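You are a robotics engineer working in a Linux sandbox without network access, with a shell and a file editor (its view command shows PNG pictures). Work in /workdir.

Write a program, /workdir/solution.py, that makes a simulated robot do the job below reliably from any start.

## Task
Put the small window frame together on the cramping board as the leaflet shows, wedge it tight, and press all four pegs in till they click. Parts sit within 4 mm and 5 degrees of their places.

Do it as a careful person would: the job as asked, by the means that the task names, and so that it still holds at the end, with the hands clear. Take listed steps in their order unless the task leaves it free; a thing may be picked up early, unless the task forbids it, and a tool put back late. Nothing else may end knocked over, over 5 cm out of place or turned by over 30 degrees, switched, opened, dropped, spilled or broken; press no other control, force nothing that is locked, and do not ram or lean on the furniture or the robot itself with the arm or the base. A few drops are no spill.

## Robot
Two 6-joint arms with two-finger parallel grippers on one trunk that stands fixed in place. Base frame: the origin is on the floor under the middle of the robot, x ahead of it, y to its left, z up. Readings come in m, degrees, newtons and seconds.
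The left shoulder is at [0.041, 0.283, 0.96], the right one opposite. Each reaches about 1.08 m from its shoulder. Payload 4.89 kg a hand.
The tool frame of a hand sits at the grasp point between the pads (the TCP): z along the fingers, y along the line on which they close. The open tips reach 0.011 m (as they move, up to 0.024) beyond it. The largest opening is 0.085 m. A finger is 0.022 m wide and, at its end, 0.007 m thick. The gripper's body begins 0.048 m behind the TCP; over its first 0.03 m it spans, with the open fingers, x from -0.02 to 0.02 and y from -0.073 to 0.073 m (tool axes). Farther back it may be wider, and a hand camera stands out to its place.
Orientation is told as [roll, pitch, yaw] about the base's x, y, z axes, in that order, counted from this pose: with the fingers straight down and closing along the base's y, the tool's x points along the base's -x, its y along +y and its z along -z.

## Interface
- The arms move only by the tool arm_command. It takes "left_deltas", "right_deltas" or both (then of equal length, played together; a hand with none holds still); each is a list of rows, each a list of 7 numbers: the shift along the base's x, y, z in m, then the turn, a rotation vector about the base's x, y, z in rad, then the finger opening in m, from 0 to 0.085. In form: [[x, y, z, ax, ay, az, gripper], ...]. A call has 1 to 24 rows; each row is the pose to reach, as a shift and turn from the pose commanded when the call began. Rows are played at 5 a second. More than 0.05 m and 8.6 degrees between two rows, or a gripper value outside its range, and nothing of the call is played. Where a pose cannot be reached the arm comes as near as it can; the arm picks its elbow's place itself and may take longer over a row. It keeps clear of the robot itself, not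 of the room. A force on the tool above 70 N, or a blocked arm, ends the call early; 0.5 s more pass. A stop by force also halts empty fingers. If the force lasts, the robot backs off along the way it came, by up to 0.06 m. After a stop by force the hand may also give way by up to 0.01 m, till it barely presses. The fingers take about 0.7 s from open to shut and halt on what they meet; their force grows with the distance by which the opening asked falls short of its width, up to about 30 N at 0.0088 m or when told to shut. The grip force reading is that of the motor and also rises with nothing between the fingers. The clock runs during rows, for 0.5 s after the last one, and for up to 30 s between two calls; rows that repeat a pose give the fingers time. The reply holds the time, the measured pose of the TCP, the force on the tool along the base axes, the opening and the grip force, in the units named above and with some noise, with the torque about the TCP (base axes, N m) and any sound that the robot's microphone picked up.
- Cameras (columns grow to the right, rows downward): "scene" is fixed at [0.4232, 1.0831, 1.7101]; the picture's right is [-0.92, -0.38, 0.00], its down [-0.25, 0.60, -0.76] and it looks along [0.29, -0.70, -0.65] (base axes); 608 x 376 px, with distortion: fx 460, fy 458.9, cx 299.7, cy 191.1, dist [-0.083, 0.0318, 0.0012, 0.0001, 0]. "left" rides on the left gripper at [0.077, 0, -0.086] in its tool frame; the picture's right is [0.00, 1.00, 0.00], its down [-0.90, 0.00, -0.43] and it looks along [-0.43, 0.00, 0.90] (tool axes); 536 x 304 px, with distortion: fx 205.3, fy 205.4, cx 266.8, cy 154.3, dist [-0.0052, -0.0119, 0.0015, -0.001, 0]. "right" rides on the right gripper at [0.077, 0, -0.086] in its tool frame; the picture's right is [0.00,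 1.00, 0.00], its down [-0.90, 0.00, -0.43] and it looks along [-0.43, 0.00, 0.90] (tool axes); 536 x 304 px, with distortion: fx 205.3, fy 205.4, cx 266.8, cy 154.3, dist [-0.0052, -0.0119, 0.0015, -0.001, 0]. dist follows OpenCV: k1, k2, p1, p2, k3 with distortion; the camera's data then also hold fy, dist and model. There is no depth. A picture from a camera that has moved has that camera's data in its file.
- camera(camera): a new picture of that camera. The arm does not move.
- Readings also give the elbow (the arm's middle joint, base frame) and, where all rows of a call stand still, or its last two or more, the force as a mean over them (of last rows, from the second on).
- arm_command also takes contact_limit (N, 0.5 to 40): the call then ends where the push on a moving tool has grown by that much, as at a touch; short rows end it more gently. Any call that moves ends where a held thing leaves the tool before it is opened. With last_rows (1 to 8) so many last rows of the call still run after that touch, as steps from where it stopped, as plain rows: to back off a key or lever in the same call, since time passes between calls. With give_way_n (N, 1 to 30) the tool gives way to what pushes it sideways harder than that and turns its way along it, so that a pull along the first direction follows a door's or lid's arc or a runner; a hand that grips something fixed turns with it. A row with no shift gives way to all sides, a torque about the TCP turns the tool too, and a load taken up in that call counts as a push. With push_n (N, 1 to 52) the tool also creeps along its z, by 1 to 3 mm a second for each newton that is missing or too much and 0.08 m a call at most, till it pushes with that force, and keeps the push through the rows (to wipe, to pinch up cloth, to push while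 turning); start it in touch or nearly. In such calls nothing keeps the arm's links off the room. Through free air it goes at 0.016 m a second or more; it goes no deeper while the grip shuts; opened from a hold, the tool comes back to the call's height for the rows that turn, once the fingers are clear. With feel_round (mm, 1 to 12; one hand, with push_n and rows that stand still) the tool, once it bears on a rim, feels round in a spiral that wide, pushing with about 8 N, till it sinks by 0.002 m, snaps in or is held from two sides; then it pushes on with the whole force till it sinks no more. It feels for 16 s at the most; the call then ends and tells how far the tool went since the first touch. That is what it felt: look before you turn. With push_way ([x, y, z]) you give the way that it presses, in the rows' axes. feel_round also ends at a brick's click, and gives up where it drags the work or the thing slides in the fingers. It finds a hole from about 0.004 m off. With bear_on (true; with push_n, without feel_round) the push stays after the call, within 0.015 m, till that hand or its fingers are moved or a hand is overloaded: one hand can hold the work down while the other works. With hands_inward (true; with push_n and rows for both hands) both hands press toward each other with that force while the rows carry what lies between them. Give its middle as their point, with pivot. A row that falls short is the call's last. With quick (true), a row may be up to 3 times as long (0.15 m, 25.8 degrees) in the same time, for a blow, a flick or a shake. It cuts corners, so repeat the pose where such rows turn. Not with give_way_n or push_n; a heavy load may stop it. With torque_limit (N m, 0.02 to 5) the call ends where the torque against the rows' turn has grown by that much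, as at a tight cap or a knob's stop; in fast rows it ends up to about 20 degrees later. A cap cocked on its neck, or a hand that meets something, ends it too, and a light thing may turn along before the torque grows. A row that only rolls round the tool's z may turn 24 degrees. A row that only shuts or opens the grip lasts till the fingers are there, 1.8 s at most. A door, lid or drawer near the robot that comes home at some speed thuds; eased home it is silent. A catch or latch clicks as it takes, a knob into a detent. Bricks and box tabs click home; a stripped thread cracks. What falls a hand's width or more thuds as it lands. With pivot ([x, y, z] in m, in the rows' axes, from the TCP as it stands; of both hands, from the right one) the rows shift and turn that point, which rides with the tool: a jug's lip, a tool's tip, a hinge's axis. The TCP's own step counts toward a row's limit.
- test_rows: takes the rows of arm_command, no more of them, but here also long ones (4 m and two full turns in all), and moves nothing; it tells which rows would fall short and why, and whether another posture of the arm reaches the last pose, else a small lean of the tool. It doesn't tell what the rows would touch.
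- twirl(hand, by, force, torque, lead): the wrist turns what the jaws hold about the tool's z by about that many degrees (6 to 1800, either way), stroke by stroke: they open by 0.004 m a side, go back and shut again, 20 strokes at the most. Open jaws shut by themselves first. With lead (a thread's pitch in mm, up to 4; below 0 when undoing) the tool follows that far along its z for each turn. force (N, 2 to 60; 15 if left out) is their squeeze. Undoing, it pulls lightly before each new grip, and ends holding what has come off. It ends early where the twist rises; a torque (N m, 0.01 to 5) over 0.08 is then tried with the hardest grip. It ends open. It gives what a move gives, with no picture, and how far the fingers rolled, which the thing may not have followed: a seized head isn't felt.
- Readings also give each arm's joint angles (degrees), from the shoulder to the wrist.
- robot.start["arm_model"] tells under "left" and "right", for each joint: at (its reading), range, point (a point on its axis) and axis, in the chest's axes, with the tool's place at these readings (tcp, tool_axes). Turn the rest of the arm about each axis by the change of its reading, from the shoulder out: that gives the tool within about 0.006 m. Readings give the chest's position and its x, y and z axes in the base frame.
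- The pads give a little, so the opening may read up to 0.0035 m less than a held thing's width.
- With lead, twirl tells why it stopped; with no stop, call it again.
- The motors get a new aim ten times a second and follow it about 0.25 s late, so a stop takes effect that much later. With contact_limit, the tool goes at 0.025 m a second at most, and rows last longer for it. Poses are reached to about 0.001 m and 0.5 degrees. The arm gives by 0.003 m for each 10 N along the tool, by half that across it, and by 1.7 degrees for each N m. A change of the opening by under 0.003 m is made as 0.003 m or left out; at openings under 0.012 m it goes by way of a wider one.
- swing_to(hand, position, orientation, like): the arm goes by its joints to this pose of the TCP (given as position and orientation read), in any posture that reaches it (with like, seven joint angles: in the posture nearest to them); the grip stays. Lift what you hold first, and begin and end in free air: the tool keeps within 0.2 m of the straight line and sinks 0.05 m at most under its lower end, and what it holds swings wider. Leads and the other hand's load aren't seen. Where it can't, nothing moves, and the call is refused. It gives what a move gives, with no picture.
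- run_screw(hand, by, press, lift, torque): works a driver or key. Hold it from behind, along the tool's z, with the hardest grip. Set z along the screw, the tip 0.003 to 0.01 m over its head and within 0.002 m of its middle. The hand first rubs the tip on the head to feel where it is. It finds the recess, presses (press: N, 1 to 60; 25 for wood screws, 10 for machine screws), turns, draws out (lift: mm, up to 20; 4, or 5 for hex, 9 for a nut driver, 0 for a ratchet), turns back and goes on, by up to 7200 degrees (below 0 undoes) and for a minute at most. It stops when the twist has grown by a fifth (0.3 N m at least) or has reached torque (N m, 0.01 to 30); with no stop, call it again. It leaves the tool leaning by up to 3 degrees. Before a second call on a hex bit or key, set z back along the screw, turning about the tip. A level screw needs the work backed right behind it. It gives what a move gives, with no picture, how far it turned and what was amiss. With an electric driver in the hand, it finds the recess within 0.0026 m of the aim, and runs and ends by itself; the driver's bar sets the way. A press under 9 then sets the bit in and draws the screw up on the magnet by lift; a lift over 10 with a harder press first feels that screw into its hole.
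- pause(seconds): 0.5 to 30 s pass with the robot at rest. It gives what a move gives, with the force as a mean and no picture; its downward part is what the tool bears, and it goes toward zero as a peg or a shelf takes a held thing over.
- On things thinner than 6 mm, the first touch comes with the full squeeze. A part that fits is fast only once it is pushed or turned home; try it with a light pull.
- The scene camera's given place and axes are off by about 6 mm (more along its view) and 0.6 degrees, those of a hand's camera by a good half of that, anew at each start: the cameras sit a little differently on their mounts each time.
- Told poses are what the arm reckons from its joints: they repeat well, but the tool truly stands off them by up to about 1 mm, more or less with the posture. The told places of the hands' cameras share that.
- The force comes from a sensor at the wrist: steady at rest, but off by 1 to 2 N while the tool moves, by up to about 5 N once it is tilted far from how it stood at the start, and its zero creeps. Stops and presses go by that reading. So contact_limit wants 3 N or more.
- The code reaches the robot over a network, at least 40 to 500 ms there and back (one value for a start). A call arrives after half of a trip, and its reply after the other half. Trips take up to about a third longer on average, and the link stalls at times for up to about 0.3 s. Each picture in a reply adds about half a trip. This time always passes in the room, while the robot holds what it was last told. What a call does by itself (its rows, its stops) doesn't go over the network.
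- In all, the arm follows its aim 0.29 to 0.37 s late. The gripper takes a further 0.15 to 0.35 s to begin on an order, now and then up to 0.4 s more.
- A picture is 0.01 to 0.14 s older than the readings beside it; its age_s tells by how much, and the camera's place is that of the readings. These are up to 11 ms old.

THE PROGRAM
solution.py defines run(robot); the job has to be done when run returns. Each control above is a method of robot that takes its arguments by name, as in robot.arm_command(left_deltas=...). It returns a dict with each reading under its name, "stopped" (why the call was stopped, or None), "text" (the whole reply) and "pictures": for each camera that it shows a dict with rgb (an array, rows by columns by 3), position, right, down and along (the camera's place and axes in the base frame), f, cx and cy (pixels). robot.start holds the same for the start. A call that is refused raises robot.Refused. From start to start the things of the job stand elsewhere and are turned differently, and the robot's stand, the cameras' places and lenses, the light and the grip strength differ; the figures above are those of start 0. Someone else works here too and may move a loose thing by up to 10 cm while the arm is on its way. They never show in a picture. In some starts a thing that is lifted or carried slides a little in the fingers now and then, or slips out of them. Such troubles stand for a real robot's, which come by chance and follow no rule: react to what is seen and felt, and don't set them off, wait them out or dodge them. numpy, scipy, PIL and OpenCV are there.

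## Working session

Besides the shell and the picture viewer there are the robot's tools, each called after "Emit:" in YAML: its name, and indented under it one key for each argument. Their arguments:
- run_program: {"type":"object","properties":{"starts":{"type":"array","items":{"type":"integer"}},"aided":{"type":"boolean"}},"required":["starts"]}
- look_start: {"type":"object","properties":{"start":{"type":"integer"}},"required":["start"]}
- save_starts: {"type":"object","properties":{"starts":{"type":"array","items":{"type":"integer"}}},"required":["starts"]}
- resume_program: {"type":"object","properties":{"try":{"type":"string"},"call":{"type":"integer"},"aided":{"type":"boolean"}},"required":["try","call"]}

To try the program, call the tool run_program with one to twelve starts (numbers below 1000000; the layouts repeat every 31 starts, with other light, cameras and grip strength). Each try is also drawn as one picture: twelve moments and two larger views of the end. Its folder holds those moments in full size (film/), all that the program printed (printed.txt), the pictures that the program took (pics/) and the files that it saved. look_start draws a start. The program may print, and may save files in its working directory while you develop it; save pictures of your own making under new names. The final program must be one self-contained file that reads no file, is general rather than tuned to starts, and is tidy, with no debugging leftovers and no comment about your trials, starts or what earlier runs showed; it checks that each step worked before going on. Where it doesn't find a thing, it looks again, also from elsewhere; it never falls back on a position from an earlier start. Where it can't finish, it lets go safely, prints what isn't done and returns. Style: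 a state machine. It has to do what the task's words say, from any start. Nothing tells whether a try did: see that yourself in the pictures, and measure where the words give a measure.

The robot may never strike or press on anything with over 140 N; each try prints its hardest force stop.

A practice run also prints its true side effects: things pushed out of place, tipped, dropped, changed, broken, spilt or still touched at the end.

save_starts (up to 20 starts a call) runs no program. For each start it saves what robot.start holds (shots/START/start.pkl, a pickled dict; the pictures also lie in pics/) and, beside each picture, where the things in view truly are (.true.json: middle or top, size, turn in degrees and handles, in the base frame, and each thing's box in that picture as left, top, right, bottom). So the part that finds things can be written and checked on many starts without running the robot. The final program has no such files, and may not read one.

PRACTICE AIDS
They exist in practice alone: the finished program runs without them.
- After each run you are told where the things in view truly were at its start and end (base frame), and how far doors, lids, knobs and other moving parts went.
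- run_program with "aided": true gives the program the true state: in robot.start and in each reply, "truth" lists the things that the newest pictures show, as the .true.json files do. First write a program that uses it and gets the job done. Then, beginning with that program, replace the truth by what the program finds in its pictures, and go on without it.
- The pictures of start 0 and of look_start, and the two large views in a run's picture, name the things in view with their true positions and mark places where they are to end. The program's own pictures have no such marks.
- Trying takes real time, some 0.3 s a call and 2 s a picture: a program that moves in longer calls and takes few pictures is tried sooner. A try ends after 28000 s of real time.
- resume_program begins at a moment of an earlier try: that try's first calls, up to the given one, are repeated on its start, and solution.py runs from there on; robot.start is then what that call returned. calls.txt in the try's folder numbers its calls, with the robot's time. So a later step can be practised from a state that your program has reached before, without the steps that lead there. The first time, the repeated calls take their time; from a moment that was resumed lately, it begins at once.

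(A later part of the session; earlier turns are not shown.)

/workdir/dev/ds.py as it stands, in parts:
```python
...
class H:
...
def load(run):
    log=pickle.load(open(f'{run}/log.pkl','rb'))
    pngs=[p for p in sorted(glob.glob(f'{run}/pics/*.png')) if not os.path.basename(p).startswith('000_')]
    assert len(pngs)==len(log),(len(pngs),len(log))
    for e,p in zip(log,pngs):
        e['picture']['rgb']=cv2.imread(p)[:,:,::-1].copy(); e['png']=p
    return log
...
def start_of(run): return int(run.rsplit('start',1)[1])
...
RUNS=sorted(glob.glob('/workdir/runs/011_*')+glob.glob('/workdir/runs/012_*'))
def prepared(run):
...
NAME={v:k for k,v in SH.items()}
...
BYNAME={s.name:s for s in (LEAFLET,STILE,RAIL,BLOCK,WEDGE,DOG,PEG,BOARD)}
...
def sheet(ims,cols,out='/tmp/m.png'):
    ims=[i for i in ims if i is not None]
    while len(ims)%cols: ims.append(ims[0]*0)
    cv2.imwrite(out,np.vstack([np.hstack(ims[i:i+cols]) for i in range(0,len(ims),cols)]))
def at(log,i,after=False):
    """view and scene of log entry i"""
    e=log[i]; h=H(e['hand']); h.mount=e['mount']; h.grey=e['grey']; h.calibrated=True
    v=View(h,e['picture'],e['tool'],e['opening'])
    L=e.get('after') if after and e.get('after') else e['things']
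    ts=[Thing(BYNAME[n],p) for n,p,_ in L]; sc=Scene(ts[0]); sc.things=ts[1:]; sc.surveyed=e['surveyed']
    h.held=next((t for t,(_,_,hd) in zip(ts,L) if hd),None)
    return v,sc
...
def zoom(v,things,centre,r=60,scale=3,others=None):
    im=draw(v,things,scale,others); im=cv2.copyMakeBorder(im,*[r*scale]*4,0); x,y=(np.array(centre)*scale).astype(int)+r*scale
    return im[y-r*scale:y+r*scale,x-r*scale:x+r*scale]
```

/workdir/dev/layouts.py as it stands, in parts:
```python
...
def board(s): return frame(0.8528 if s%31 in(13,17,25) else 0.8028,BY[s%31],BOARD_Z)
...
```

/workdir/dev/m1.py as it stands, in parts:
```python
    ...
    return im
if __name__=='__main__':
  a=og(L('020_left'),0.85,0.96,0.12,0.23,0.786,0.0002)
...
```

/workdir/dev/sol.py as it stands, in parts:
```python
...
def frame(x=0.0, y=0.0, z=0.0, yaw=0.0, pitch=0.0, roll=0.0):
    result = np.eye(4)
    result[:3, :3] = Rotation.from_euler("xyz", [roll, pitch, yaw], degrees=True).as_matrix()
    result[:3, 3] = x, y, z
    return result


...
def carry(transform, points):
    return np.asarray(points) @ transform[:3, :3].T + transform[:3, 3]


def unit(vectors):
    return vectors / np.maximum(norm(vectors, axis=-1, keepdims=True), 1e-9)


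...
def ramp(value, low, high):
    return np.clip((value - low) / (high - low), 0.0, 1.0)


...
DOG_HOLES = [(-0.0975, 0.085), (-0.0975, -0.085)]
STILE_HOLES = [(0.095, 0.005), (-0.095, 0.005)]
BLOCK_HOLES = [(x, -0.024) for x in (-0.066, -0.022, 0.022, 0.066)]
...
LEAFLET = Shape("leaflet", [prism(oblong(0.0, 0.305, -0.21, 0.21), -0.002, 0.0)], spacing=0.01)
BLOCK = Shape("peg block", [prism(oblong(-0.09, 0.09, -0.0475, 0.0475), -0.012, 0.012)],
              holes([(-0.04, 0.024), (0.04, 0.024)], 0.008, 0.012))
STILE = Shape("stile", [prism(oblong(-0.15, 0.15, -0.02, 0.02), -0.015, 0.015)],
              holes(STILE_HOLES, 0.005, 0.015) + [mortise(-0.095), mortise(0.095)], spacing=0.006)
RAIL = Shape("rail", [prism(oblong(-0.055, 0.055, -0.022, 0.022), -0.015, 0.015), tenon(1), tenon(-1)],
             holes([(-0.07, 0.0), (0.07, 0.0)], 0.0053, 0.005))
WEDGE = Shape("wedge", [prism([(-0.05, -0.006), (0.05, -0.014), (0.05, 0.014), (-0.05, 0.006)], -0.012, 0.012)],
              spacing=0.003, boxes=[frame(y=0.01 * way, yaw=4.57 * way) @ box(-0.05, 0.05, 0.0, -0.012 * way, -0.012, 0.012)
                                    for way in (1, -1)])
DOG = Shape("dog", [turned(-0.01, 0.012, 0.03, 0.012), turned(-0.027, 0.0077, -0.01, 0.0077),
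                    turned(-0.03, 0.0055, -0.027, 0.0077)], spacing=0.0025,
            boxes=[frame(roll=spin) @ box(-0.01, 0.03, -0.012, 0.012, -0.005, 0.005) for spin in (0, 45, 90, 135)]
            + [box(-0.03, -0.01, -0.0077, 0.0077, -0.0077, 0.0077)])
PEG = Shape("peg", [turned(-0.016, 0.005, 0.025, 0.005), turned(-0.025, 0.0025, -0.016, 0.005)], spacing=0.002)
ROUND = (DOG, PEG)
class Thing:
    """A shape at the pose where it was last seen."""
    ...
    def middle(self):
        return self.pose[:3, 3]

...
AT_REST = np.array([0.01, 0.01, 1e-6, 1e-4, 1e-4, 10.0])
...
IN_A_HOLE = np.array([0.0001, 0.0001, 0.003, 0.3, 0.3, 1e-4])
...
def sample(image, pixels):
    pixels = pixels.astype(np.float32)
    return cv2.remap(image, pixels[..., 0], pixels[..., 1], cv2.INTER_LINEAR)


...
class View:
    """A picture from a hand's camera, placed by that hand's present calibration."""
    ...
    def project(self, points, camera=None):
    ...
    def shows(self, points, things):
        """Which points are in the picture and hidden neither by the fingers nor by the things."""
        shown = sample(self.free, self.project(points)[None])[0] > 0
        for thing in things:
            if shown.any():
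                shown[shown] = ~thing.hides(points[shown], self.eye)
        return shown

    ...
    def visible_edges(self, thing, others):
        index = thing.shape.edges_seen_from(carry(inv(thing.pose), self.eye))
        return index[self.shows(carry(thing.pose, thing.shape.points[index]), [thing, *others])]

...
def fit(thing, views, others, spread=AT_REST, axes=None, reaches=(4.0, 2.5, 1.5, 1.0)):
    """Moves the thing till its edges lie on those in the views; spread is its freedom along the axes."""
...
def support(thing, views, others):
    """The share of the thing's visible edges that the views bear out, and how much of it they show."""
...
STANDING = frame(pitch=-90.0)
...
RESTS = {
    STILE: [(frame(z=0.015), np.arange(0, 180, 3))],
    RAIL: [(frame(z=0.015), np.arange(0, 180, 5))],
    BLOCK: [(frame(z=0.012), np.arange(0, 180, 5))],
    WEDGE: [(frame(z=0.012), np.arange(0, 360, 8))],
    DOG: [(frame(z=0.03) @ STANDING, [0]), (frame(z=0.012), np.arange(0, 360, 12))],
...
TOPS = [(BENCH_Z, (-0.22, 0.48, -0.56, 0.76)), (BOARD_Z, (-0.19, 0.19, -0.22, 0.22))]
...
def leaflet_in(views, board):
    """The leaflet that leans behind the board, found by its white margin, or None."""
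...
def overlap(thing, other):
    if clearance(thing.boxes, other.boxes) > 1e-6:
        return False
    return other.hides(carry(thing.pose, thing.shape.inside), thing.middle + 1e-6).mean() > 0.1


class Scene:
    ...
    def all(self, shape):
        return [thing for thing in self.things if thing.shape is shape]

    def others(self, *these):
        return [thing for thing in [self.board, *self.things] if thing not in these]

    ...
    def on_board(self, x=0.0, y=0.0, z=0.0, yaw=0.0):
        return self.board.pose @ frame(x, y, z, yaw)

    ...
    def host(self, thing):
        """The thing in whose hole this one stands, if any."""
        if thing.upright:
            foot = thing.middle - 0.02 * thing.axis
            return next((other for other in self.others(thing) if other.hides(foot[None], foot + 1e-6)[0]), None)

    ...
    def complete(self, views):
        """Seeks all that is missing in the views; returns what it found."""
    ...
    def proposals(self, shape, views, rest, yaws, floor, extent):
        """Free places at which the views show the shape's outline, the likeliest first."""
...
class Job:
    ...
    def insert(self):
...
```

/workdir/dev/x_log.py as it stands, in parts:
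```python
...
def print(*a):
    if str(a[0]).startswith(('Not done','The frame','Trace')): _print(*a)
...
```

View /workdir/start0/pics/000_scene.png

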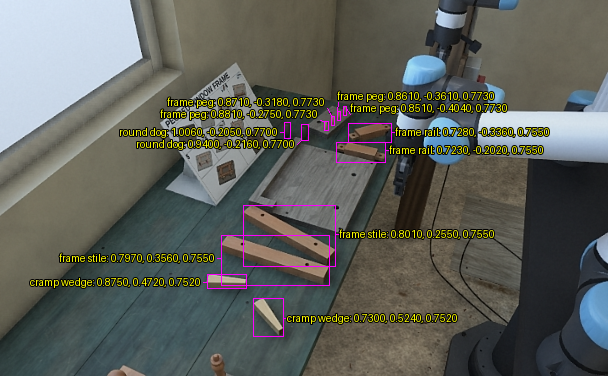

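```bash
cd /workdir/dev; cat > /tmp/a.py <<'E'
import sys; sys.path.insert(0,'/workdir/dev')
from ds import *
log=pickle.load(open('/workdir/runs/015_start3/log.pkl','rb'))
for t in log[57]['truth']: print(t)
print(log[57]['picture'].keys())
E
python /tmp/a.py; cat t_hunt.py; ls /workdir/runs
```

```text
{'name': 'frame stile', 'centre': [0.758, -0.03, 0.777], 'size': [0.3, 0.04, 0.03], 'yaw': -90.0, 'tilt': 0, 'foot_top_z': [0.762, 0.792]}
{'name': 'frame rail', 'centre': [0.833, 0.065, 0.777], 'size': [0.17, 0.044, 0.03], 'yaw': 0.0, 'tilt': 0, 'foot_top_z': [0.762, 0.792]}
{'name': 'cramp wedge', 'centre': [0.793, 0.467, 0.752], 'size': [0.1, 0.028, 0.024], 'yaw': 8.0, 'tilt': 0, 'foot_top_z': [0.74, 0.764]}
{'name': 'frame stile', 'centre': [0.908, -0.03, 0.777], 'size': [0.3, 0.04, 0.03], 'yaw': 90.0, 'tilt': 0, 'foot_top_z': [0.762, 0.792]}
{'name': 'frame rail', 'centre': [0.833, -0.125, 0.777], 'size': [0.17, 0.044, 0.03], 'yaw': -180.0, 'tilt': 0, 'foot_top_z': [0.762, 0.792]}
{'name': 'cramp wedge', 'centre': [0.705, -0.011, 0.774], 'size': [0.1, 0.028, 0.024], 'yaw': -110.0, 'tilt': 0, 'foot_top_z': [0.762, 0.786]}
{'name': 'round dog', 'centre': [0.705, -0.115, 0.772], 'size': [0.024, 0.024, 0.06], 'yaw': 26.0, 'tilt': 0, 'foot_top_z': [0.742, 0.802]}
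{'name': 'round dog', 'centre': [0.698, 0.053, 0.774], 'size': [0.024, 0.024, 0.06], 'yaw': -63.0, 'tilt': 89, 'foot_top_z': [0.757, 0.791]}
{'name': 'frame peg', 'centre': [1.013, -0.267, 0.773], 'size': [0.01, 0.01, 0.05], 'yaw': -30.0, 'tilt': 0, 'foot_top_z': [0.748, 0.798]}
{'name': 'frame peg', 'centre': [0.991, -0.306, 0.773], 'size': [0.01, 0.01, 0.05], 'yaw': -30.0, 'tilt': 0, 'foot_top_z': [0.748, 0.798]}
{'name': 'frame peg', 'centre': [0.969, -0.344, 0.773], 'size': [0.01, 0.01, 0.05], 'yaw': -30.0, 'tilt': 0, 'foot_top_z': [0.748, 0.798]}
{'name': 'frame peg', 'centre': [0.947, -0.382, 0.773], 'size': [0.01, 0.01, 0.05], 'yaw': -30.0, 'tilt': 0, 'foot_top_z': [0.748, 0.798]}
{'name': 'leaflet', 'centre': [1.129, 0.091, 0.873], 'size': [0.42, 0.193, 0.265], 'yaw': -102.0, 'tilt': 0, 'foot_top_z': [0.74, 1.005]}
{'name': 'peg block', 'centre': [1.0, -0.337, 0.752], 'size': [0.18, 0.095, 0.024], 'yaw': -120.0, 'tilt': 0, 'foot_top_z': [0.74, 0.764]}
dict_keys(['position', 'right', 'down', 'along', 'f', 'cx', 'cy', 'fy', 'dist', 'model', 'age_s'])
from ds import *
runs=[r for r in RUNS if len(sys.argv)<2 or str(start_of(r)) in sys.argv[1:]]
for run in runs:
    sc,vs,tr,log=prepared(run); s=start_of(run)
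    sc.things.append(leaflet_in(vs,sc.board)); t=time.time(); sc.complete(vs)
    print('start',s,f'{time.time()-t:.0f}s','missing',[m.name for m in sc.missing()],' '.join(f"{th.shape.name[0]}{th.note[0]}"+('' if errs(th,tr) is None or abs(errs(th,tr)).max()<3 else str(np.round(errs(th,tr)))) for th in sc.things[1:]))
    n=len(sc.things)
    for i,v in enumerate(vs):
        keep=[(t,t.pose) for t in sc.things]; bp=sc.board.pose
        for th in sc.things: th.note=None
        sc.complete=lambda v:[]
        seen=sc.refresh(v)
        bad=[(t.shape.name,t.note) for t,p in keep if t not in sc.things]+[(t.shape.name,t.note,np.round((t.middle-p[:3,3])*1000)) for t,p in keep if norm(t.middle-p[:3,3])>.004]
        if bad: print('   view',i,bad)
        sc.things=[t for t,p in keep]; sc.board.pose=bp
        for t,p in keep: t.pose=p
002_start1
004_start0
005_start0
006_start0
007_start0
008_start0
009_start0
010_start13
010_start2
010_start4
010_start7
011_start13
011_start2
012_start1
012_start16
012_start17
012_start18
012_start23
012_start24
012_start27
012_start29
012_start4
012_start7
013_start1
013_start17
014_start0
014_start1
014_start17
015_start0
015_start3
015_start5
015_start6
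015_start8
015_start9
```

```bash
cd /workdir/dev; cat > mk_cases.py <<'E'
from ds import *
import random
part=int(sys.argv[1]); rng=np.random.default_rng(part); random.seed(part)
out=[]
def agrees(t,tr):
    for q in tr or []:
        if q['name']==NAME.get(t.shape) and norm(q['centre']-t.middle)<0.003 and (t.shape not in ROUND or (q['tilt']<10)==t.upright): return True
def near_true(t,tr): return any(q['name']==NAME.get(t.shape) and norm(q['centre']-t.middle)<0.012 for q in tr or [])
def add(key,v,t,others,label):
    sh,shown=support(t,[v],others)
    if shown>0.3 and norm(t.corners-v.eye,axis=1).min()<0.36:
        ins=carry(t.pose,t.shape.inside)
        out.append(dict(key=key,shape=t.shape.name,pose=t.pose,up=t.upright,label=label,old=sh,shown=shown,index=v.visible_edges(t,others),inside=ins[v.shows(ins,others)]))
V={}
def do(key,v,sc,tr):
    V[key]=dict(picture=v.picture,tool=v.tool,opening=v.opening,mount=v.hand.mount,grey=v.hand.grey)
    for t in list(sc.things):
        if t.shape is LEAFLET or t is v.hand.held or not agrees(t,tr): continue
        o=sc.others(t); x=Thing(t.shape,t.pose); fit(x,[v],o,IN_A_HOLE if sc.host(t) else AT_REST,reaches=(3.0,2.0,1.5,1.0)); add(key,v,x,o,'true')
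        if not sc.host(t):
            a=rng.uniform(0,6.3); d=rng.uniform(.02,.08)
            x=Thing(t.shape,frame(*t.middle+[d*np.cos(a),d*np.sin(a),0],yaw=rng.normal()*15)@frame(*-t.middle)@t.pose); fit(x,[v],o,reaches=(3.0,2.0,1.5,1.0))
            if not near_true(x,tr): add(key,v,x,o,'stale')
    holes=[Thing(PEG,h.pose@frame(x,y,z)@STANDING) for sh,pl,z in((BLOCK,BLOCK_HOLES,0.021),(STILE,STILE_HOLES,0.015)) for h in sc.all(sh) for x,y in pl]+[Thing(DOG,sc.on_board(x,y,.01)@STANDING) for x,y in DOG_HOLES]
    for x in holes:
        if not near_true(x,tr) and not any(overlap(x,o) for o in sc.things if o.shape is not BLOCK and not(o.shape is STILE and x.shape is PEG)):
            fit(x,[v],sc.others(),IN_A_HOLE,reaches=(2.0,1.0)); add(key,v,x,sc.others(),'empty')
    for shape in random.sample([PEG,PEG,DOG,DOG,WEDGE,RAIL],2):
        keep=sc.things; cand=[t for t in keep if t.shape not in(shape,LEAFLET) and not sc.host(t)]
        if rng.random()<.4 and cand: g=random.choice(cand); sc.things=[t for t in keep if t is not g]
        for (rest,yaws),(floor,extent) in itertools.product(RESTS[shape],TOPS):
            for pose in itertools.islice(sc.proposals(shape,[v],rest,yaws,floor,extent),4):
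                x=Thing(shape,pose); fit(x,[v],sc.others())
                if not near_true(x,tr): add(key,v,x,sc.others(),'hunt')
        sc.things=keep
for run in RUNS[part::2]:
    sc,vs,tr,log=prepared(run); sc.things.append(leaflet_in(vs,sc.board)); sc.complete(vs)
    for i in (2,4,5,6,9,11,12,13): do((run,i),vs[i],sc,tr)
for run in sorted(glob.glob('/workdir/runs/01[45]*'))[part::2]:
    log=load(run)
    for i in range(16,len(log),5):
        v,sc=at(log,i,True); do((run,i),v,sc,log[i]['truth'])
pickle.dump((V,out),open(f'/workdir/dev/cases{part}.pkl','wb')); print(len(V),len(out))
E
export OMP_NUM_THREADS=1; (timeout 570 python mk_cases.py 0 & timeout 570 python mk_cases.py 1; wait)
```

```text
108 2370
132 2916
```

```bash
cd /workdir/dev; cat > cases.py <<'E'
from ds import *
def cases():
    V,C={},[]
    for p in (0,1):
        v,c=pickle.load(open(f'/workdir/dev/cases{p}.pkl','rb')); V.update(v); C+=c
    for k,e in V.items():
        h=H('left'); h.mount=e['mount']; h.grey=e['grey']; h.calibrated=True
        V[k]=View(h,e['picture'],e['tool'],e['opening'])
    for c in C: c['view']=V[c['key']]; c['thing']=Thing(BYNAME[c['shape']],c['pose']); c['kind']=c['shape']+('^' if c['up'] else '')
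    return V,C
def report(C,s,name=''):
    print('==',name); s=np.array(s); tot=0
    for k in sorted({c['kind'] for c in C}):
        pos=s[[c['kind']==k and c['label']=='true' for c in C]]; 
        line=f'{k:10s} n={len(pos):3d} true '+(' '.join(f'{x:.2f}' for x in np.percentile(pos,[1,5,20,50])) if len(pos) else ' '*19)
        for lab in('stale','empty','hunt'):
            neg=s[[c['kind']==k and c['label']==lab for c in C]]
            line+=f' | {lab} {len(neg):3d} '+(' '.join(f'{x:.2f}' for x in np.percentile(neg,[50,90,99,100])) if len(neg) else ' '*19)
        print(line)
    pos=s[[c['label']=='true' and c['thing'].shape in ROUND for c in C]]; neg=s[[c['label']!='true' and c['thing'].shape in ROUND for c in C]]
    print('round: misordered %.2f%%'%(100*(pos[:,None]<=neg[None]).mean()))
if __name__=='__main__':
    V,C=cases(); report(C,[c['old'] for c in C],'old')
E
python cases.py
```

```text
== old
dog        n=  5 true 0.86 0.86 0.86 0.86 | stale   4 0.64 0.70 0.70 0.70 | empty   0                     | hunt 914 0.36 0.51 0.63 0.68
dog^       n=105 true 0.66 0.73 0.79 0.86 | stale  56 0.32 0.47 0.58 0.61 | empty  70 0.15 0.25 0.28 0.30 | hunt 972 0.26 0.43 0.57 0.65
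peg        n=  0 true                     | stale   0                     | empty   0                     | hunt 822 0.45 0.65 0.84 0.98
peg block  n= 85 true 0.85 0.90 0.97 0.98 | stale  80 0.32 0.49 0.69 0.96 | empty   0                     | hunt   0                    
peg^       n=231 true 0.68 0.82 0.92 0.96 | stale   0                     | empty 128 0.29 0.44 0.55 0.56 | hunt   0                    
rail       n=148 true 0.82 0.86 0.91 0.95 | stale 173 0.22 0.36 0.45 0.48 | empty   0                     | hunt 355 0.34 0.47 0.57 0.61
stile      n=199 true 0.77 0.82 0.94 0.98 | stale 214 0.26 0.41 0.68 0.72 | empty   0                     | hunt   0                    
wedge      n=102 true 0.74 0.79 0.94 0.97 | stale  85 0.26 0.44 0.61 0.61 | empty   0                     | hunt 538 0.46 0.60 0.76 0.91
round: misordered 0.26%
```

```bash
cd /workdir/dev; cat > t_score.py <<'E'
from cases import *
V,C=cases()
for v in V.values():
    gx,gy=(cv2.Sobel(v.tone,cv2.CV_32F,*w)/8 for w in((1,0),(0,1)))
    mag=np.sqrt((gx**2+gy**2).sum(-1))/(cv2.blur(v.tone[...,0],(7,7))+25)
    v.tex={k:cv2.medianBlur(np.clip(mag*1500,0,255).astype(np.uint8),k).astype(np.float32)/1500 for k in(15,25,41)}
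    v.gx,v.gy=gx,gy
def feats(c):
    v,t,index=c['view'],c['thing'],c['index']
    points=carry(t.pose,t.shape.points[index]); px=v.project(points)
    along=unit(v.project(points+0.001*t.shape.tangents[index]@t.pose[:3,:3].T)-px); nm=along[:,::-1]*[1,-1]
    steps=np.arange(-3.5,3.6,.5); line=px[:,None]+nm[:,None]*steps[:,None]
    prof=np.array([sample(v.tone,line+a*along[:,None]) for a in range(-3,4)])
    c['f']=dict(prof=prof,tex={k:sample(x,px[None])[0] for k,x in v.tex.items()},rim=t.shape.is_rim[index],nm=nm,px=px,free=sample(v.free,line[:,2:-2])>0)
for c in C: feats(c)
steps=np.arange(-3.5,3.6,.5)
def hits(c,L=1,k=25,lo=1.5,hi=3.0,alo=.012,ahi=.04,tol=(1.6,.8),ori=None):
    f=c['f']; P=f['prof'][3-L:4+L].mean(0); den=P[...,0].mean(1,keepdims=True)+25
    s=norm(P[:,2:]-P[:,:-2],axis=2)/den; b,h,a=s[:,:-2],s[:,1:-1],s[:,2:]
    pk=(h>=b)&(h>a)&f['free']; ms=steps[2:-2]+.25*(b-a)/np.minimum(b+a-2*h,-1e-6)
    merit=pk*np.minimum(h,.12)*np.exp(-.5*ms**2); j=np.arange(len(h)),merit.argmax(1)
    hh=h[j]*pk[j]; r=ramp(hh,alo,ahi)*ramp(abs(ms[j]),*tol)
    if k: r=np.minimum(ramp(hh,alo,ahi),ramp(hh/(f['tex'][k]+.002),lo,hi))*ramp(abs(ms[j]),*tol)
    if ori:
        A=norm(f['prof'][4+ori[2]]-f['prof'][2-ori[2]],axis=2)[:,2:-2][j]/(2+2*ori[2])/den[:,0]
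        r=r*ramp(A/(hh+1e-6),ori[0],ori[1])
    return r
def sc(c,**k):
    r=hits(c,**k); w=1.0+c['f']['rim']; return r@w/w.sum()
def quality(s):
    s=np.array(s); out=[]
    for grp in (['dog','dog^'],['peg','peg^'],['wedge'],['rail','stile','peg block']):
        m=np.array([c['kind'] in grp for c in C]); t=np.array([c['label']=='true' for c in C]); pos,neg=s[m&t],s[m&~t]
        out.append(f"{np.percentile(pos,2):.2f}/{np.percentile(pos,10):.2f} vs {np.percentile(neg,90):.2f}/{np.percentile(neg,99):.2f}")
    return '   '.join(out)
if __name__=='__main__':
  for kw in [dict(k=0),dict(k=0,L=2),dict(k=0,L=3),dict(),dict(L=2),dict(L=2,k=41),dict(L=2,k=15),dict(L=2,lo=1.0,hi=2.0),dict(L=2,lo=1.2,hi=2.4,k=41),dict(L=2,lo=2,hi=4,k=41),
           dict(k=0,ori=(.7,.3,0)),dict(k=0,L=2,ori=(.5,.2,1)),dict(L=2,lo=1.0,hi=2.0,ori=(.6,.3,0)),dict(L=2,lo=1.0,hi=2.0,k=41,ori=(.6,.3,0),alo=.006,ahi=.02),dict(L=2,lo=1.5,hi=2.5,k=41,ori=(.6,.3,0),alo=.006,ahi=.02),dict(L=1,lo=1.5,hi=2.5,k=41,ori=(.6,.3,0),alo=.006,ahi=.02)]:
    print(quality([sc(c,**kw) for c in C]),kw)
E
python t_score.py
```

```text
0.69/0.76 vs 0.47/0.61   0.77/0.88 vs 0.63/0.83   0.76/0.89 vs 0.59/0.75   0.79/0.90 vs 0.45/0.58 {'k': 0}
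0.70/0.75 vs 0.45/0.60   0.75/0.87 vs 0.62/0.82   0.75/0.89 vs 0.57/0.74   0.79/0.90 vs 0.42/0.56 {'k': 0, 'L': 2}
0.68/0.73 vs 0.44/0.59   0.73/0.84 vs 0.60/0.81   0.73/0.88 vs 0.56/0.72   0.80/0.90 vs 0.40/0.54 {'k': 0, 'L': 3}
0.33/0.53 vs 0.26/0.42   0.53/0.65 vs 0.39/0.66   0.73/0.80 vs 0.41/0.62   0.76/0.82 vs 0.24/0.45 {}
0.30/0.51 vs 0.25/0.42   0.49/0.63 vs 0.40/0.67   0.73/0.78 vs 0.41/0.62   0.74/0.81 vs 0.24/0.44 {'L': 2}
0.38/0.60 vs 0.27/0.43   0.65/0.77 vs 0.42/0.70   0.74/0.81 vs 0.41/0.62   0.78/0.85 vs 0.25/0.45 {'L': 2, 'k': 41}
0.18/0.38 vs 0.23/0.40   0.10/0.26 vs 0.36/0.64   0.66/0.71 vs 0.38/0.59   0.65/0.75 vs 0.23/0.40 {'L': 2, 'k': 15}
0.53/0.65 vs 0.33/0.48   0.68/0.80 vs 0.48/0.71   0.74/0.85 vs 0.47/0.65   0.79/0.87 vs 0.29/0.47 {'L': 2, 'lo': 1.0, 'hi': 2.0}
0.51/0.65 vs 0.31/0.45   0.71/0.83 vs 0.47/0.72   0.74/0.85 vs 0.44/0.63   0.79/0.87 vs 0.28/0.48 {'L': 2, 'lo': 1.2, 'hi': 2.4, 'k': 41}
0.23/0.44 vs 0.23/0.40   0.43/0.56 vs 0.38/0.67   0.72/0.77 vs 0.39/0.59   0.69/0.79 vs 0.23/0.43 {'L': 2, 'lo': 2, 'hi': 4, 'k': 41}
0.58/0.67 vs 0.32/0.44   0.67/0.75 vs 0.45/0.63   0.69/0.85 vs 0.50/0.70   0.79/0.84 vs 0.32/0.46 {'k': 0, 'ori': (0.7, 0.3, 0)}
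0.52/0.59 vs 0.28/0.40   0.53/0.61 vs 0.40/0.59   0.66/0.80 vs 0.48/0.68   0.76/0.82 vs 0.29/0.44 {'k': 0, 'L': 2, 'ori': (0.5, 0.2, 1)}
0.41/0.58 vs 0.25/0.38   0.59/0.67 vs 0.37/0.59   0.67/0.80 vs 0.43/0.62   0.77/0.81 vs 0.25/0.43 {'L': 2, 'lo': 1.0, 'hi': 2.0, 'ori': (0.6, 0.3, 0)}
0.47/0.60 vs 0.26/0.39   0.60/0.70 vs 0.39/0.59   0.67/0.81 vs 0.45/0.62   0.78/0.82 vs 0.25/0.44 {'L': 2, 'lo': 1.0, 'hi': 2.0, 'k': 41, 'ori': (0.6, 0.3, 0), 'alo': 0.006, 'ahi': 0.02}
0.40/0.56 vs 0.22/0.37   0.58/0.67 vs 0.33/0.59   0.67/0.78 vs 0.39/0.60   0.76/0.81 vs 0.22/0.42 {'L': 2, 'lo': 1.5, 'hi': 2.5, 'k': 41, 'ori': (0.6, 0.3, 0), 'alo': 0.006, 'ahi': 0.02}
0.41/0.58 vs 0.23/0.38   0.61/0.70 vs 0.33/0.60   0.68/0.80 vs 0.40/0.60   0.77/0.82 vs 0.23/0.43 {'L': 1, 'lo': 1.5, 'hi': 2.5, 'k': 41, 'ori': (0.6, 0.3, 0), 'alo': 0.006, 'ahi': 0.02}
```

```bash
cd /workdir/dev; cat > /tmp/a.py <<'E'
import sys; sys.path.insert(0,'/workdir/dev')
from t_score import *
for kw in [dict(k=41,L=1,lo=1.0,hi=2.0,ori=(.8,.4,0)),dict(k=41,L=1,lo=1.0,hi=1.8,ori=(.7,.35,0),alo=.01,ahi=.03),dict(k=41,L=1,lo=1.2,hi=2.4,ori=(.9,.45,0),alo=.01,ahi=.03),dict(k=41,L=1,lo=1.2,hi=2.4,ori=(.9,.45,0),alo=.01,ahi=.03,tol=(2,1.2)),dict(k=41,L=1,lo=1.2,hi=2.4,ori=(.9,.45,0),alo=.01,ahi=.03,tol=(1.2,.6)),dict(k=0,L=1,ori=(.7,.35,0),alo=.015,ahi=.05)]:
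    print(quality([sc(c,**kw) for c in C]),kw)
kw=dict(k=41,L=1,lo=1.0,hi=2.0,ori=(.8,.4,0))
for c in C: c['s']=sc(c,**kw)
report(C,[c['s'] for c in C])
ims=[]
for kinds,lab,sg in((['peg'],0,-1),(['dog','dog^'],0,-1),(['wedge'],0,-1),(['dog^','peg^'],1,1)):
    for c in sorted([c for c in C if c['kind'] in kinds and (c['label']=='true')==lab],key=lambda c:sg*c['s'])[:8]:
        im=zoom(c['view'],[c['thing']],c['view'].project(c['thing'].middle[None])[0],48,2).copy()
        cv2.putText(im,f"{c['s']:.2f} sh{c['shown']:.2f}",(2,14),0,.5,(0,255,255),1); ims.append(im)
sheet(ims,8)
E
python /tmp/a.py
```

```text
0.55/0.66 vs 0.29/0.42   0.69/0.80 vs 0.43/0.62   0.71/0.84 vs 0.46/0.63   0.79/0.84 vs 0.27/0.46 {'k': 41, 'L': 1, 'lo': 1.0, 'hi': 2.0, 'ori': (0.8, 0.4, 0)}
0.54/0.66 vs 0.30/0.42   0.67/0.77 vs 0.43/0.62   0.70/0.84 vs 0.47/0.65   0.78/0.84 vs 0.28/0.45 {'k': 41, 'L': 1, 'lo': 1.0, 'hi': 1.8, 'ori': (0.7, 0.35, 0), 'alo': 0.01, 'ahi': 0.03}
0.50/0.66 vs 0.27/0.42   0.70/0.80 vs 0.40/0.63   0.72/0.84 vs 0.43/0.61   0.79/0.85 vs 0.25/0.45 {'k': 41, 'L': 1, 'lo': 1.2, 'hi': 2.4, 'ori': (0.9, 0.45, 0), 'alo': 0.01, 'ahi': 0.03}
0.53/0.70 vs 0.31/0.45   0.78/0.84 vs 0.43/0.65   0.74/0.86 vs 0.46/0.69   0.82/0.87 vs 0.28/0.48 {'k': 41, 'L': 1, 'lo': 1.2, 'hi': 2.4, 'ori': (0.9, 0.45, 0), 'alo': 0.01, 'ahi': 0.03, 'tol': (2, 1.2)}
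0.42/0.60 vs 0.23/0.39   0.60/0.74 vs 0.37/0.59   0.68/0.77 vs 0.40/0.58   0.75/0.81 vs 0.23/0.42 {'k': 41, 'L': 1, 'lo': 1.2, 'hi': 2.4, 'ori': (0.9, 0.45, 0), 'alo': 0.01, 'ahi': 0.03, 'tol': (1.2, 0.6)}
0.60/0.66 vs 0.29/0.43   0.68/0.78 vs 0.43/0.63   0.70/0.86 vs 0.47/0.68   0.79/0.84 vs 0.30/0.46 {'k': 0, 'L': 1, 'ori': (0.7, 0.35, 0), 'alo': 0.015, 'ahi': 0.05}
== 
dog        n=  5 true 0.45 0.47 0.52 0.65 | stale   4 0.28 0.34 0.35 0.35 | empty   0                     | hunt 914 0.21 0.33 0.48 0.53
dog^       n=105 true 0.59 0.65 0.72 0.82 | stale  56 0.08 0.21 0.40 0.44 | empty  70 0.11 0.16 0.21 0.23 | hunt 972 0.11 0.21 0.35 0.48
peg        n=  0 true                     | stale   0                     | empty   0                     | hunt 822 0.28 0.44 0.64 0.91
peg block  n= 85 true 0.84 0.89 0.92 0.96 | stale  80 0.14 0.23 0.56 0.91 | empty   0                     | hunt   0                    
peg^       n=231 true 0.58 0.76 0.83 0.88 | stale   0                     | empty 128 0.14 0.23 0.29 0.30 | hunt   0                    
rail       n=148 true 0.79 0.81 0.85 0.92 | stale 173 0.09 0.18 0.29 0.39 | empty   0                     | hunt 355 0.21 0.28 0.40 0.47
stile      n=199 true 0.76 0.80 0.91 0.96 | stale 214 0.13 0.26 0.57 0.65 | empty   0                     | hunt   0                    
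wedge      n=102 true 0.69 0.77 0.89 0.93 | stale  85 0.13 0.29 0.56 0.59 | empty   0                     | hunt 538 0.33 0.46 0.65 0.83
round: misordered 0.10%
```

View /tmp/m.png

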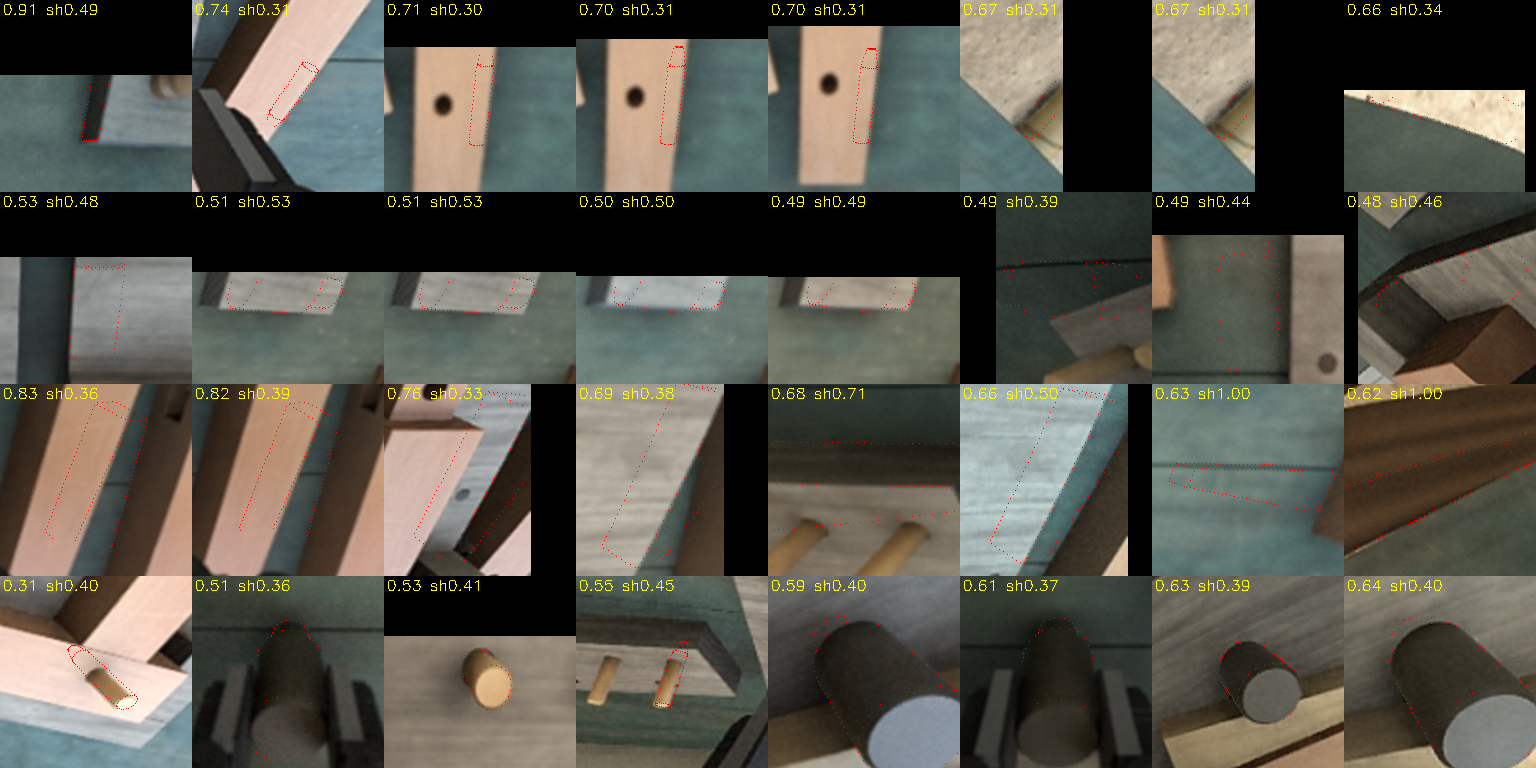

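```bash
cd /workdir; ls v pics | head -80; for r in runs/00*; do echo $r $(ls $r/pics/*.png | wc -l); done
```

```text
pics:

v:
a.png
b.png
c.png
g9.png
runs/002_start1 3
runs/004_start0 24
runs/005_start0 32
runs/006_start0 23
runs/007_start0 50
runs/008_start0 9
runs/009_start0 13
```

```bash
cd /workdir; python - <<'E'
import cv2,glob,numpy as np
fs=sorted(glob.glob('runs/004_start0/pics/*.png'))[3:]
ims=[cv2.resize(cv2.imread(f),(268,152),interpolation=cv2.INTER_AREA) for f in fs]
for im,f in zip(ims,fs): cv2.putText(im,f.split('/')[-1],(2,12),0,.4,(0,255,255),1)
while len(ims)%6: ims.append(ims[0]*0)
cv2.imwrite('/tmp/m.png',np.vstack([np.hstack(ims[i:i+6]) for i in range(0,len(ims),6)]))
for f in 'abc': print(cv2.imread(f'v/{f}.png').shape)
E
```

```text
(1032, 1824, 3)
(400, 1920, 3)
(1095, 1929, 3)
```

View /tmp/m.png

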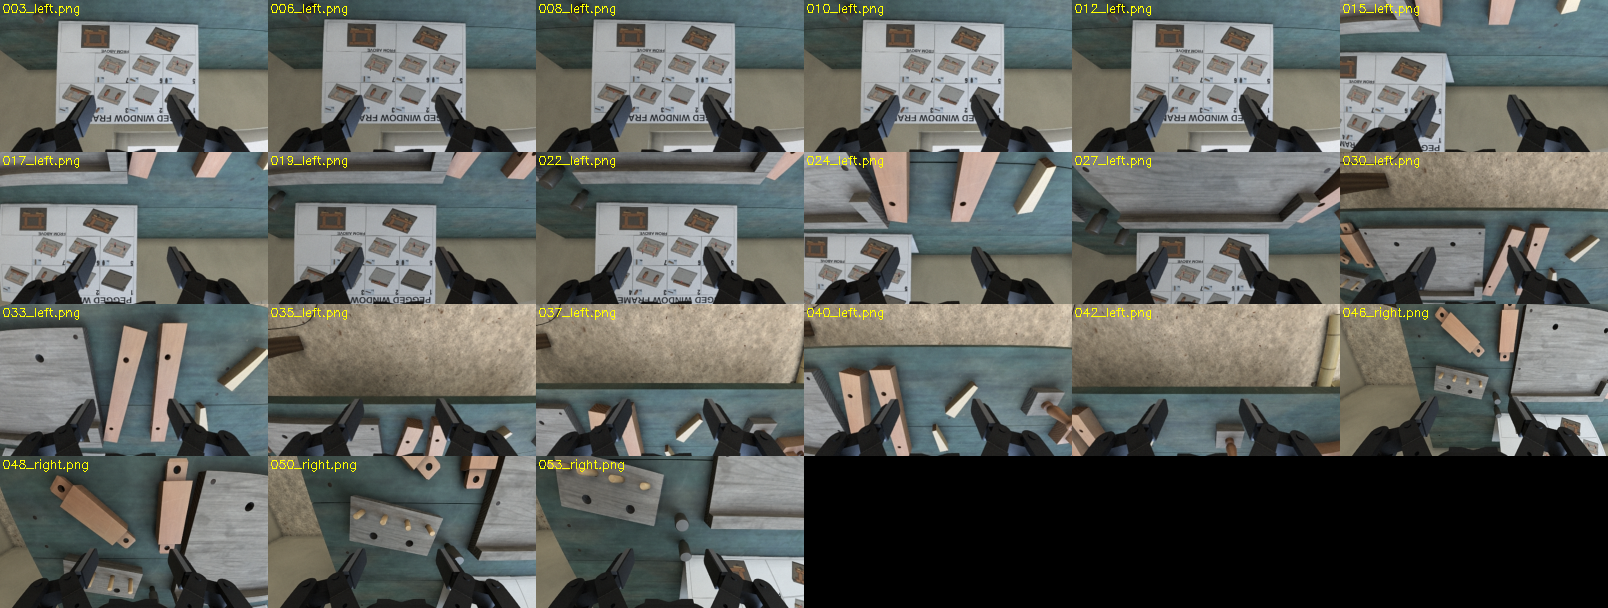

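```bash
cd /workdir; python - <<'E'
import cv2,glob,numpy as np
fs=sorted(glob.glob('runs/005_start0/pics/*.png'))[3:]
ims=[cv2.resize(cv2.imread(f),(201,114),interpolation=cv2.INTER_AREA) for f in fs]
for im,f in zip(ims,fs): cv2.putText(im,f.split('/')[-1],(2,12),0,.4,(0,255,255),1)
while len(ims)%8: ims.append(ims[0]*0)
cv2.imwrite('/tmp/m.png',np.vstack([np.hstack(ims[i:i+8]) for i in range(0,len(ims),8)]))
E
```

```text
(no output)
```

View /tmp/m.png

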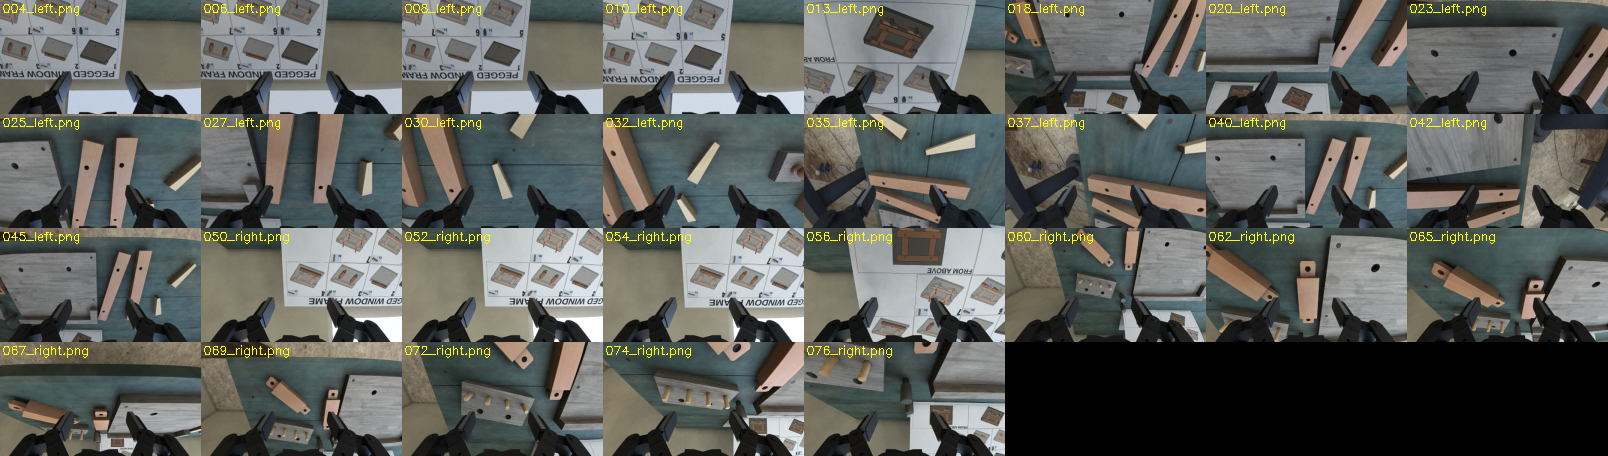

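```bash
cd /workdir; python - <<'E'
import cv2,glob,numpy as np
a=cv2.imread('runs/005_start0/pics/056_right.png')[::-1,::-1]; b=cv2.imread('runs/005_start0/pics/013_left.png')[::-1,::-1]
A=cv2.resize(a[110:304,130:350],None,fx=3.6,fy=3.6,interpolation=cv2.INTER_CUBIC); B=cv2.resize(b[20:304,130:452],(A.shape[1],A.shape[0]),interpolation=cv2.INTER_CUBIC)
cv2.imwrite('/tmp/m.png',np.hstack([A,B]))
E
```

```text
(no output)
```

View /tmp/m.png

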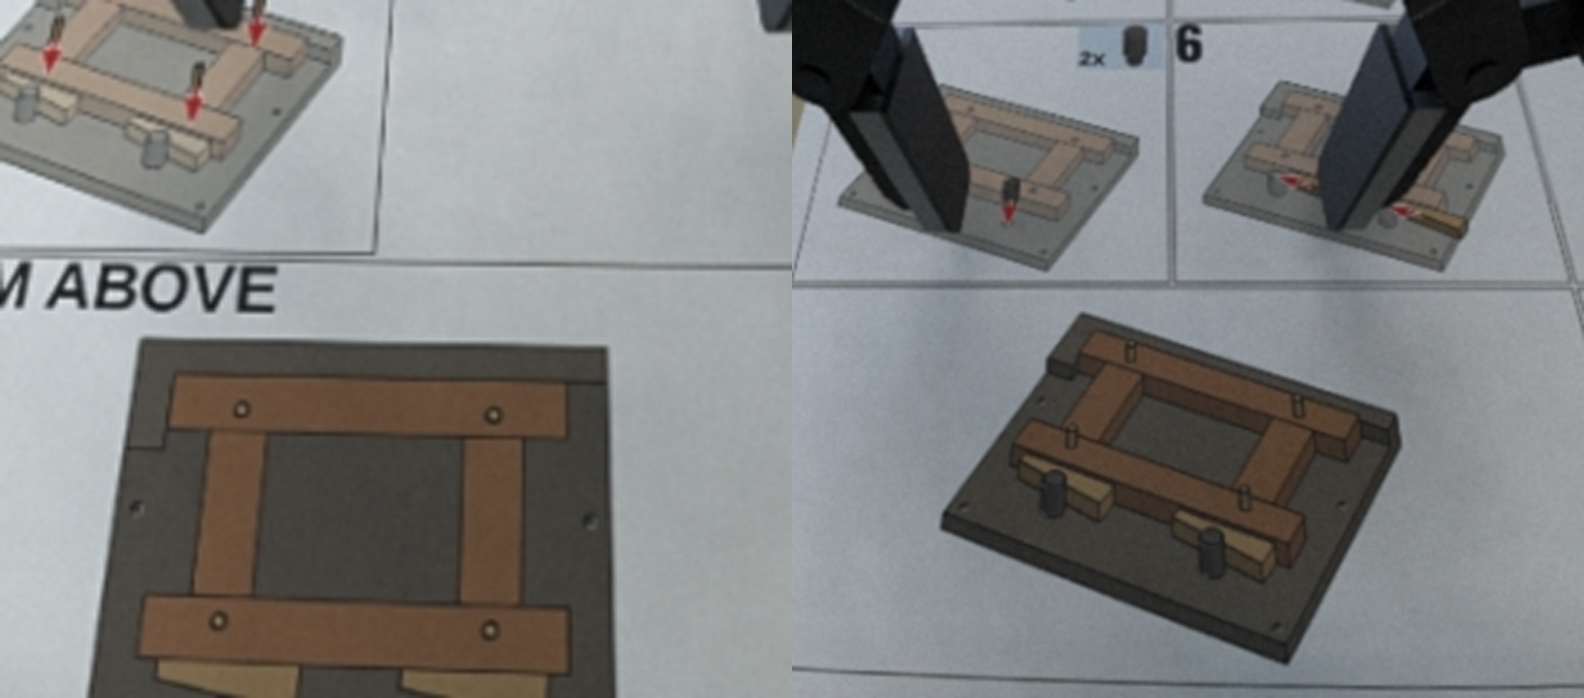

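```bash
cd /workdir/dev; cat > t_wedge.py <<'E'
from ds import *
for run in sorted(sum((glob.glob(f'/workdir/runs/{a}*') for a in sys.argv[1:]),[])):
    log=load(run); s=start_of(run); B=board(s)
    for side in(1,-1):
        out=[]
        for i,e in enumerate(log):
            if not e.get('after') or not e['truth']: continue
            w=[t for t in e['truth'] if 'wedge' in t['name'] and abs(t['centre'][1]-B[1,3]-.085*side)<.008 and abs(t['centre'][0]-B[0,3]+.075)<.005]
            if not w: continue
            v,sc=at(log,i,True); th=min(sc.all(WEDGE),key=lambda t:norm(t.middle-w[0]['centre']))
            if norm(th.middle-v.eye)>0.2: continue
            x=Thing(WEDGE,th.pose); fit(x,[v],sc.others(th),reaches=(3.0,2.0,1.5,1.0)); sh,shown=support(x,[v],sc.others(th))
            if shown>.5: out.append(f"{i}:{(w[0]['centre'][1]-B[1,3]-.085*side)*1000:.0f}/{(carry(inv(sc.board.pose),x.middle)[1]-.085*side)*1000:.1f}")
        print(run[-11:],side,' '.join(out))
E
python t_wedge.py 014 015
```

```text
/014_start0 1 62:-0/0.4 63:4/3.3
/014_start0 -1 70:0/-0.1 71:4/3.5
/014_start1 1 63:4/0.4 64:5/4.2 65:5/4.3 87:4/4.3 88:4/4.3 89:4/4.5
/014_start1 -1 71:3/2.7 72:3/2.9
014_start17 1 87:1/0.6 88:3/3.3 89:3/3.1 127:3/3.6 128:3/3.5 129:3/3.5 134:3/3.2 138:3/3.2 143:3/3.5 144:3/3.6 145:3/3.5
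014_start17 -1 
/015_start0 1 65:1/0.9 66:4/3.2 90:4/3.6 91:3/3.3 93:3/3.1
/015_start0 -1 73:1/0.6 74:3/2.8 96:3/2.8 97:3/2.7 99:3/2.8
/015_start3 1 59:2/1.8 60:3/2.7
/015_start3 -1 
/015_start5 1 57:1/0.9 58:4/3.1
/015_start5 -1 
/015_start6 1 57:1/1.1 58:3/2.7 59:3/2.8
/015_start6 -1 
/015_start8 1 65:-0/-0.8 66:3/2.1 67:4/3.6 91:4/4.4 92:4/4.4 94:4/4.7
/015_start8 -1 74:1/0.4 75:3/3.0 97:3/3.1 98:3/2.9 100:3/2.9
/015_start9 1 68:1/1.0 69:3/3.2 70:3/3.2 96:3/3.4 97:3/3.3 99:3/3.3
/015_start9 -1 76:1/0.3 77:4/3.7 78:4/3.5
```

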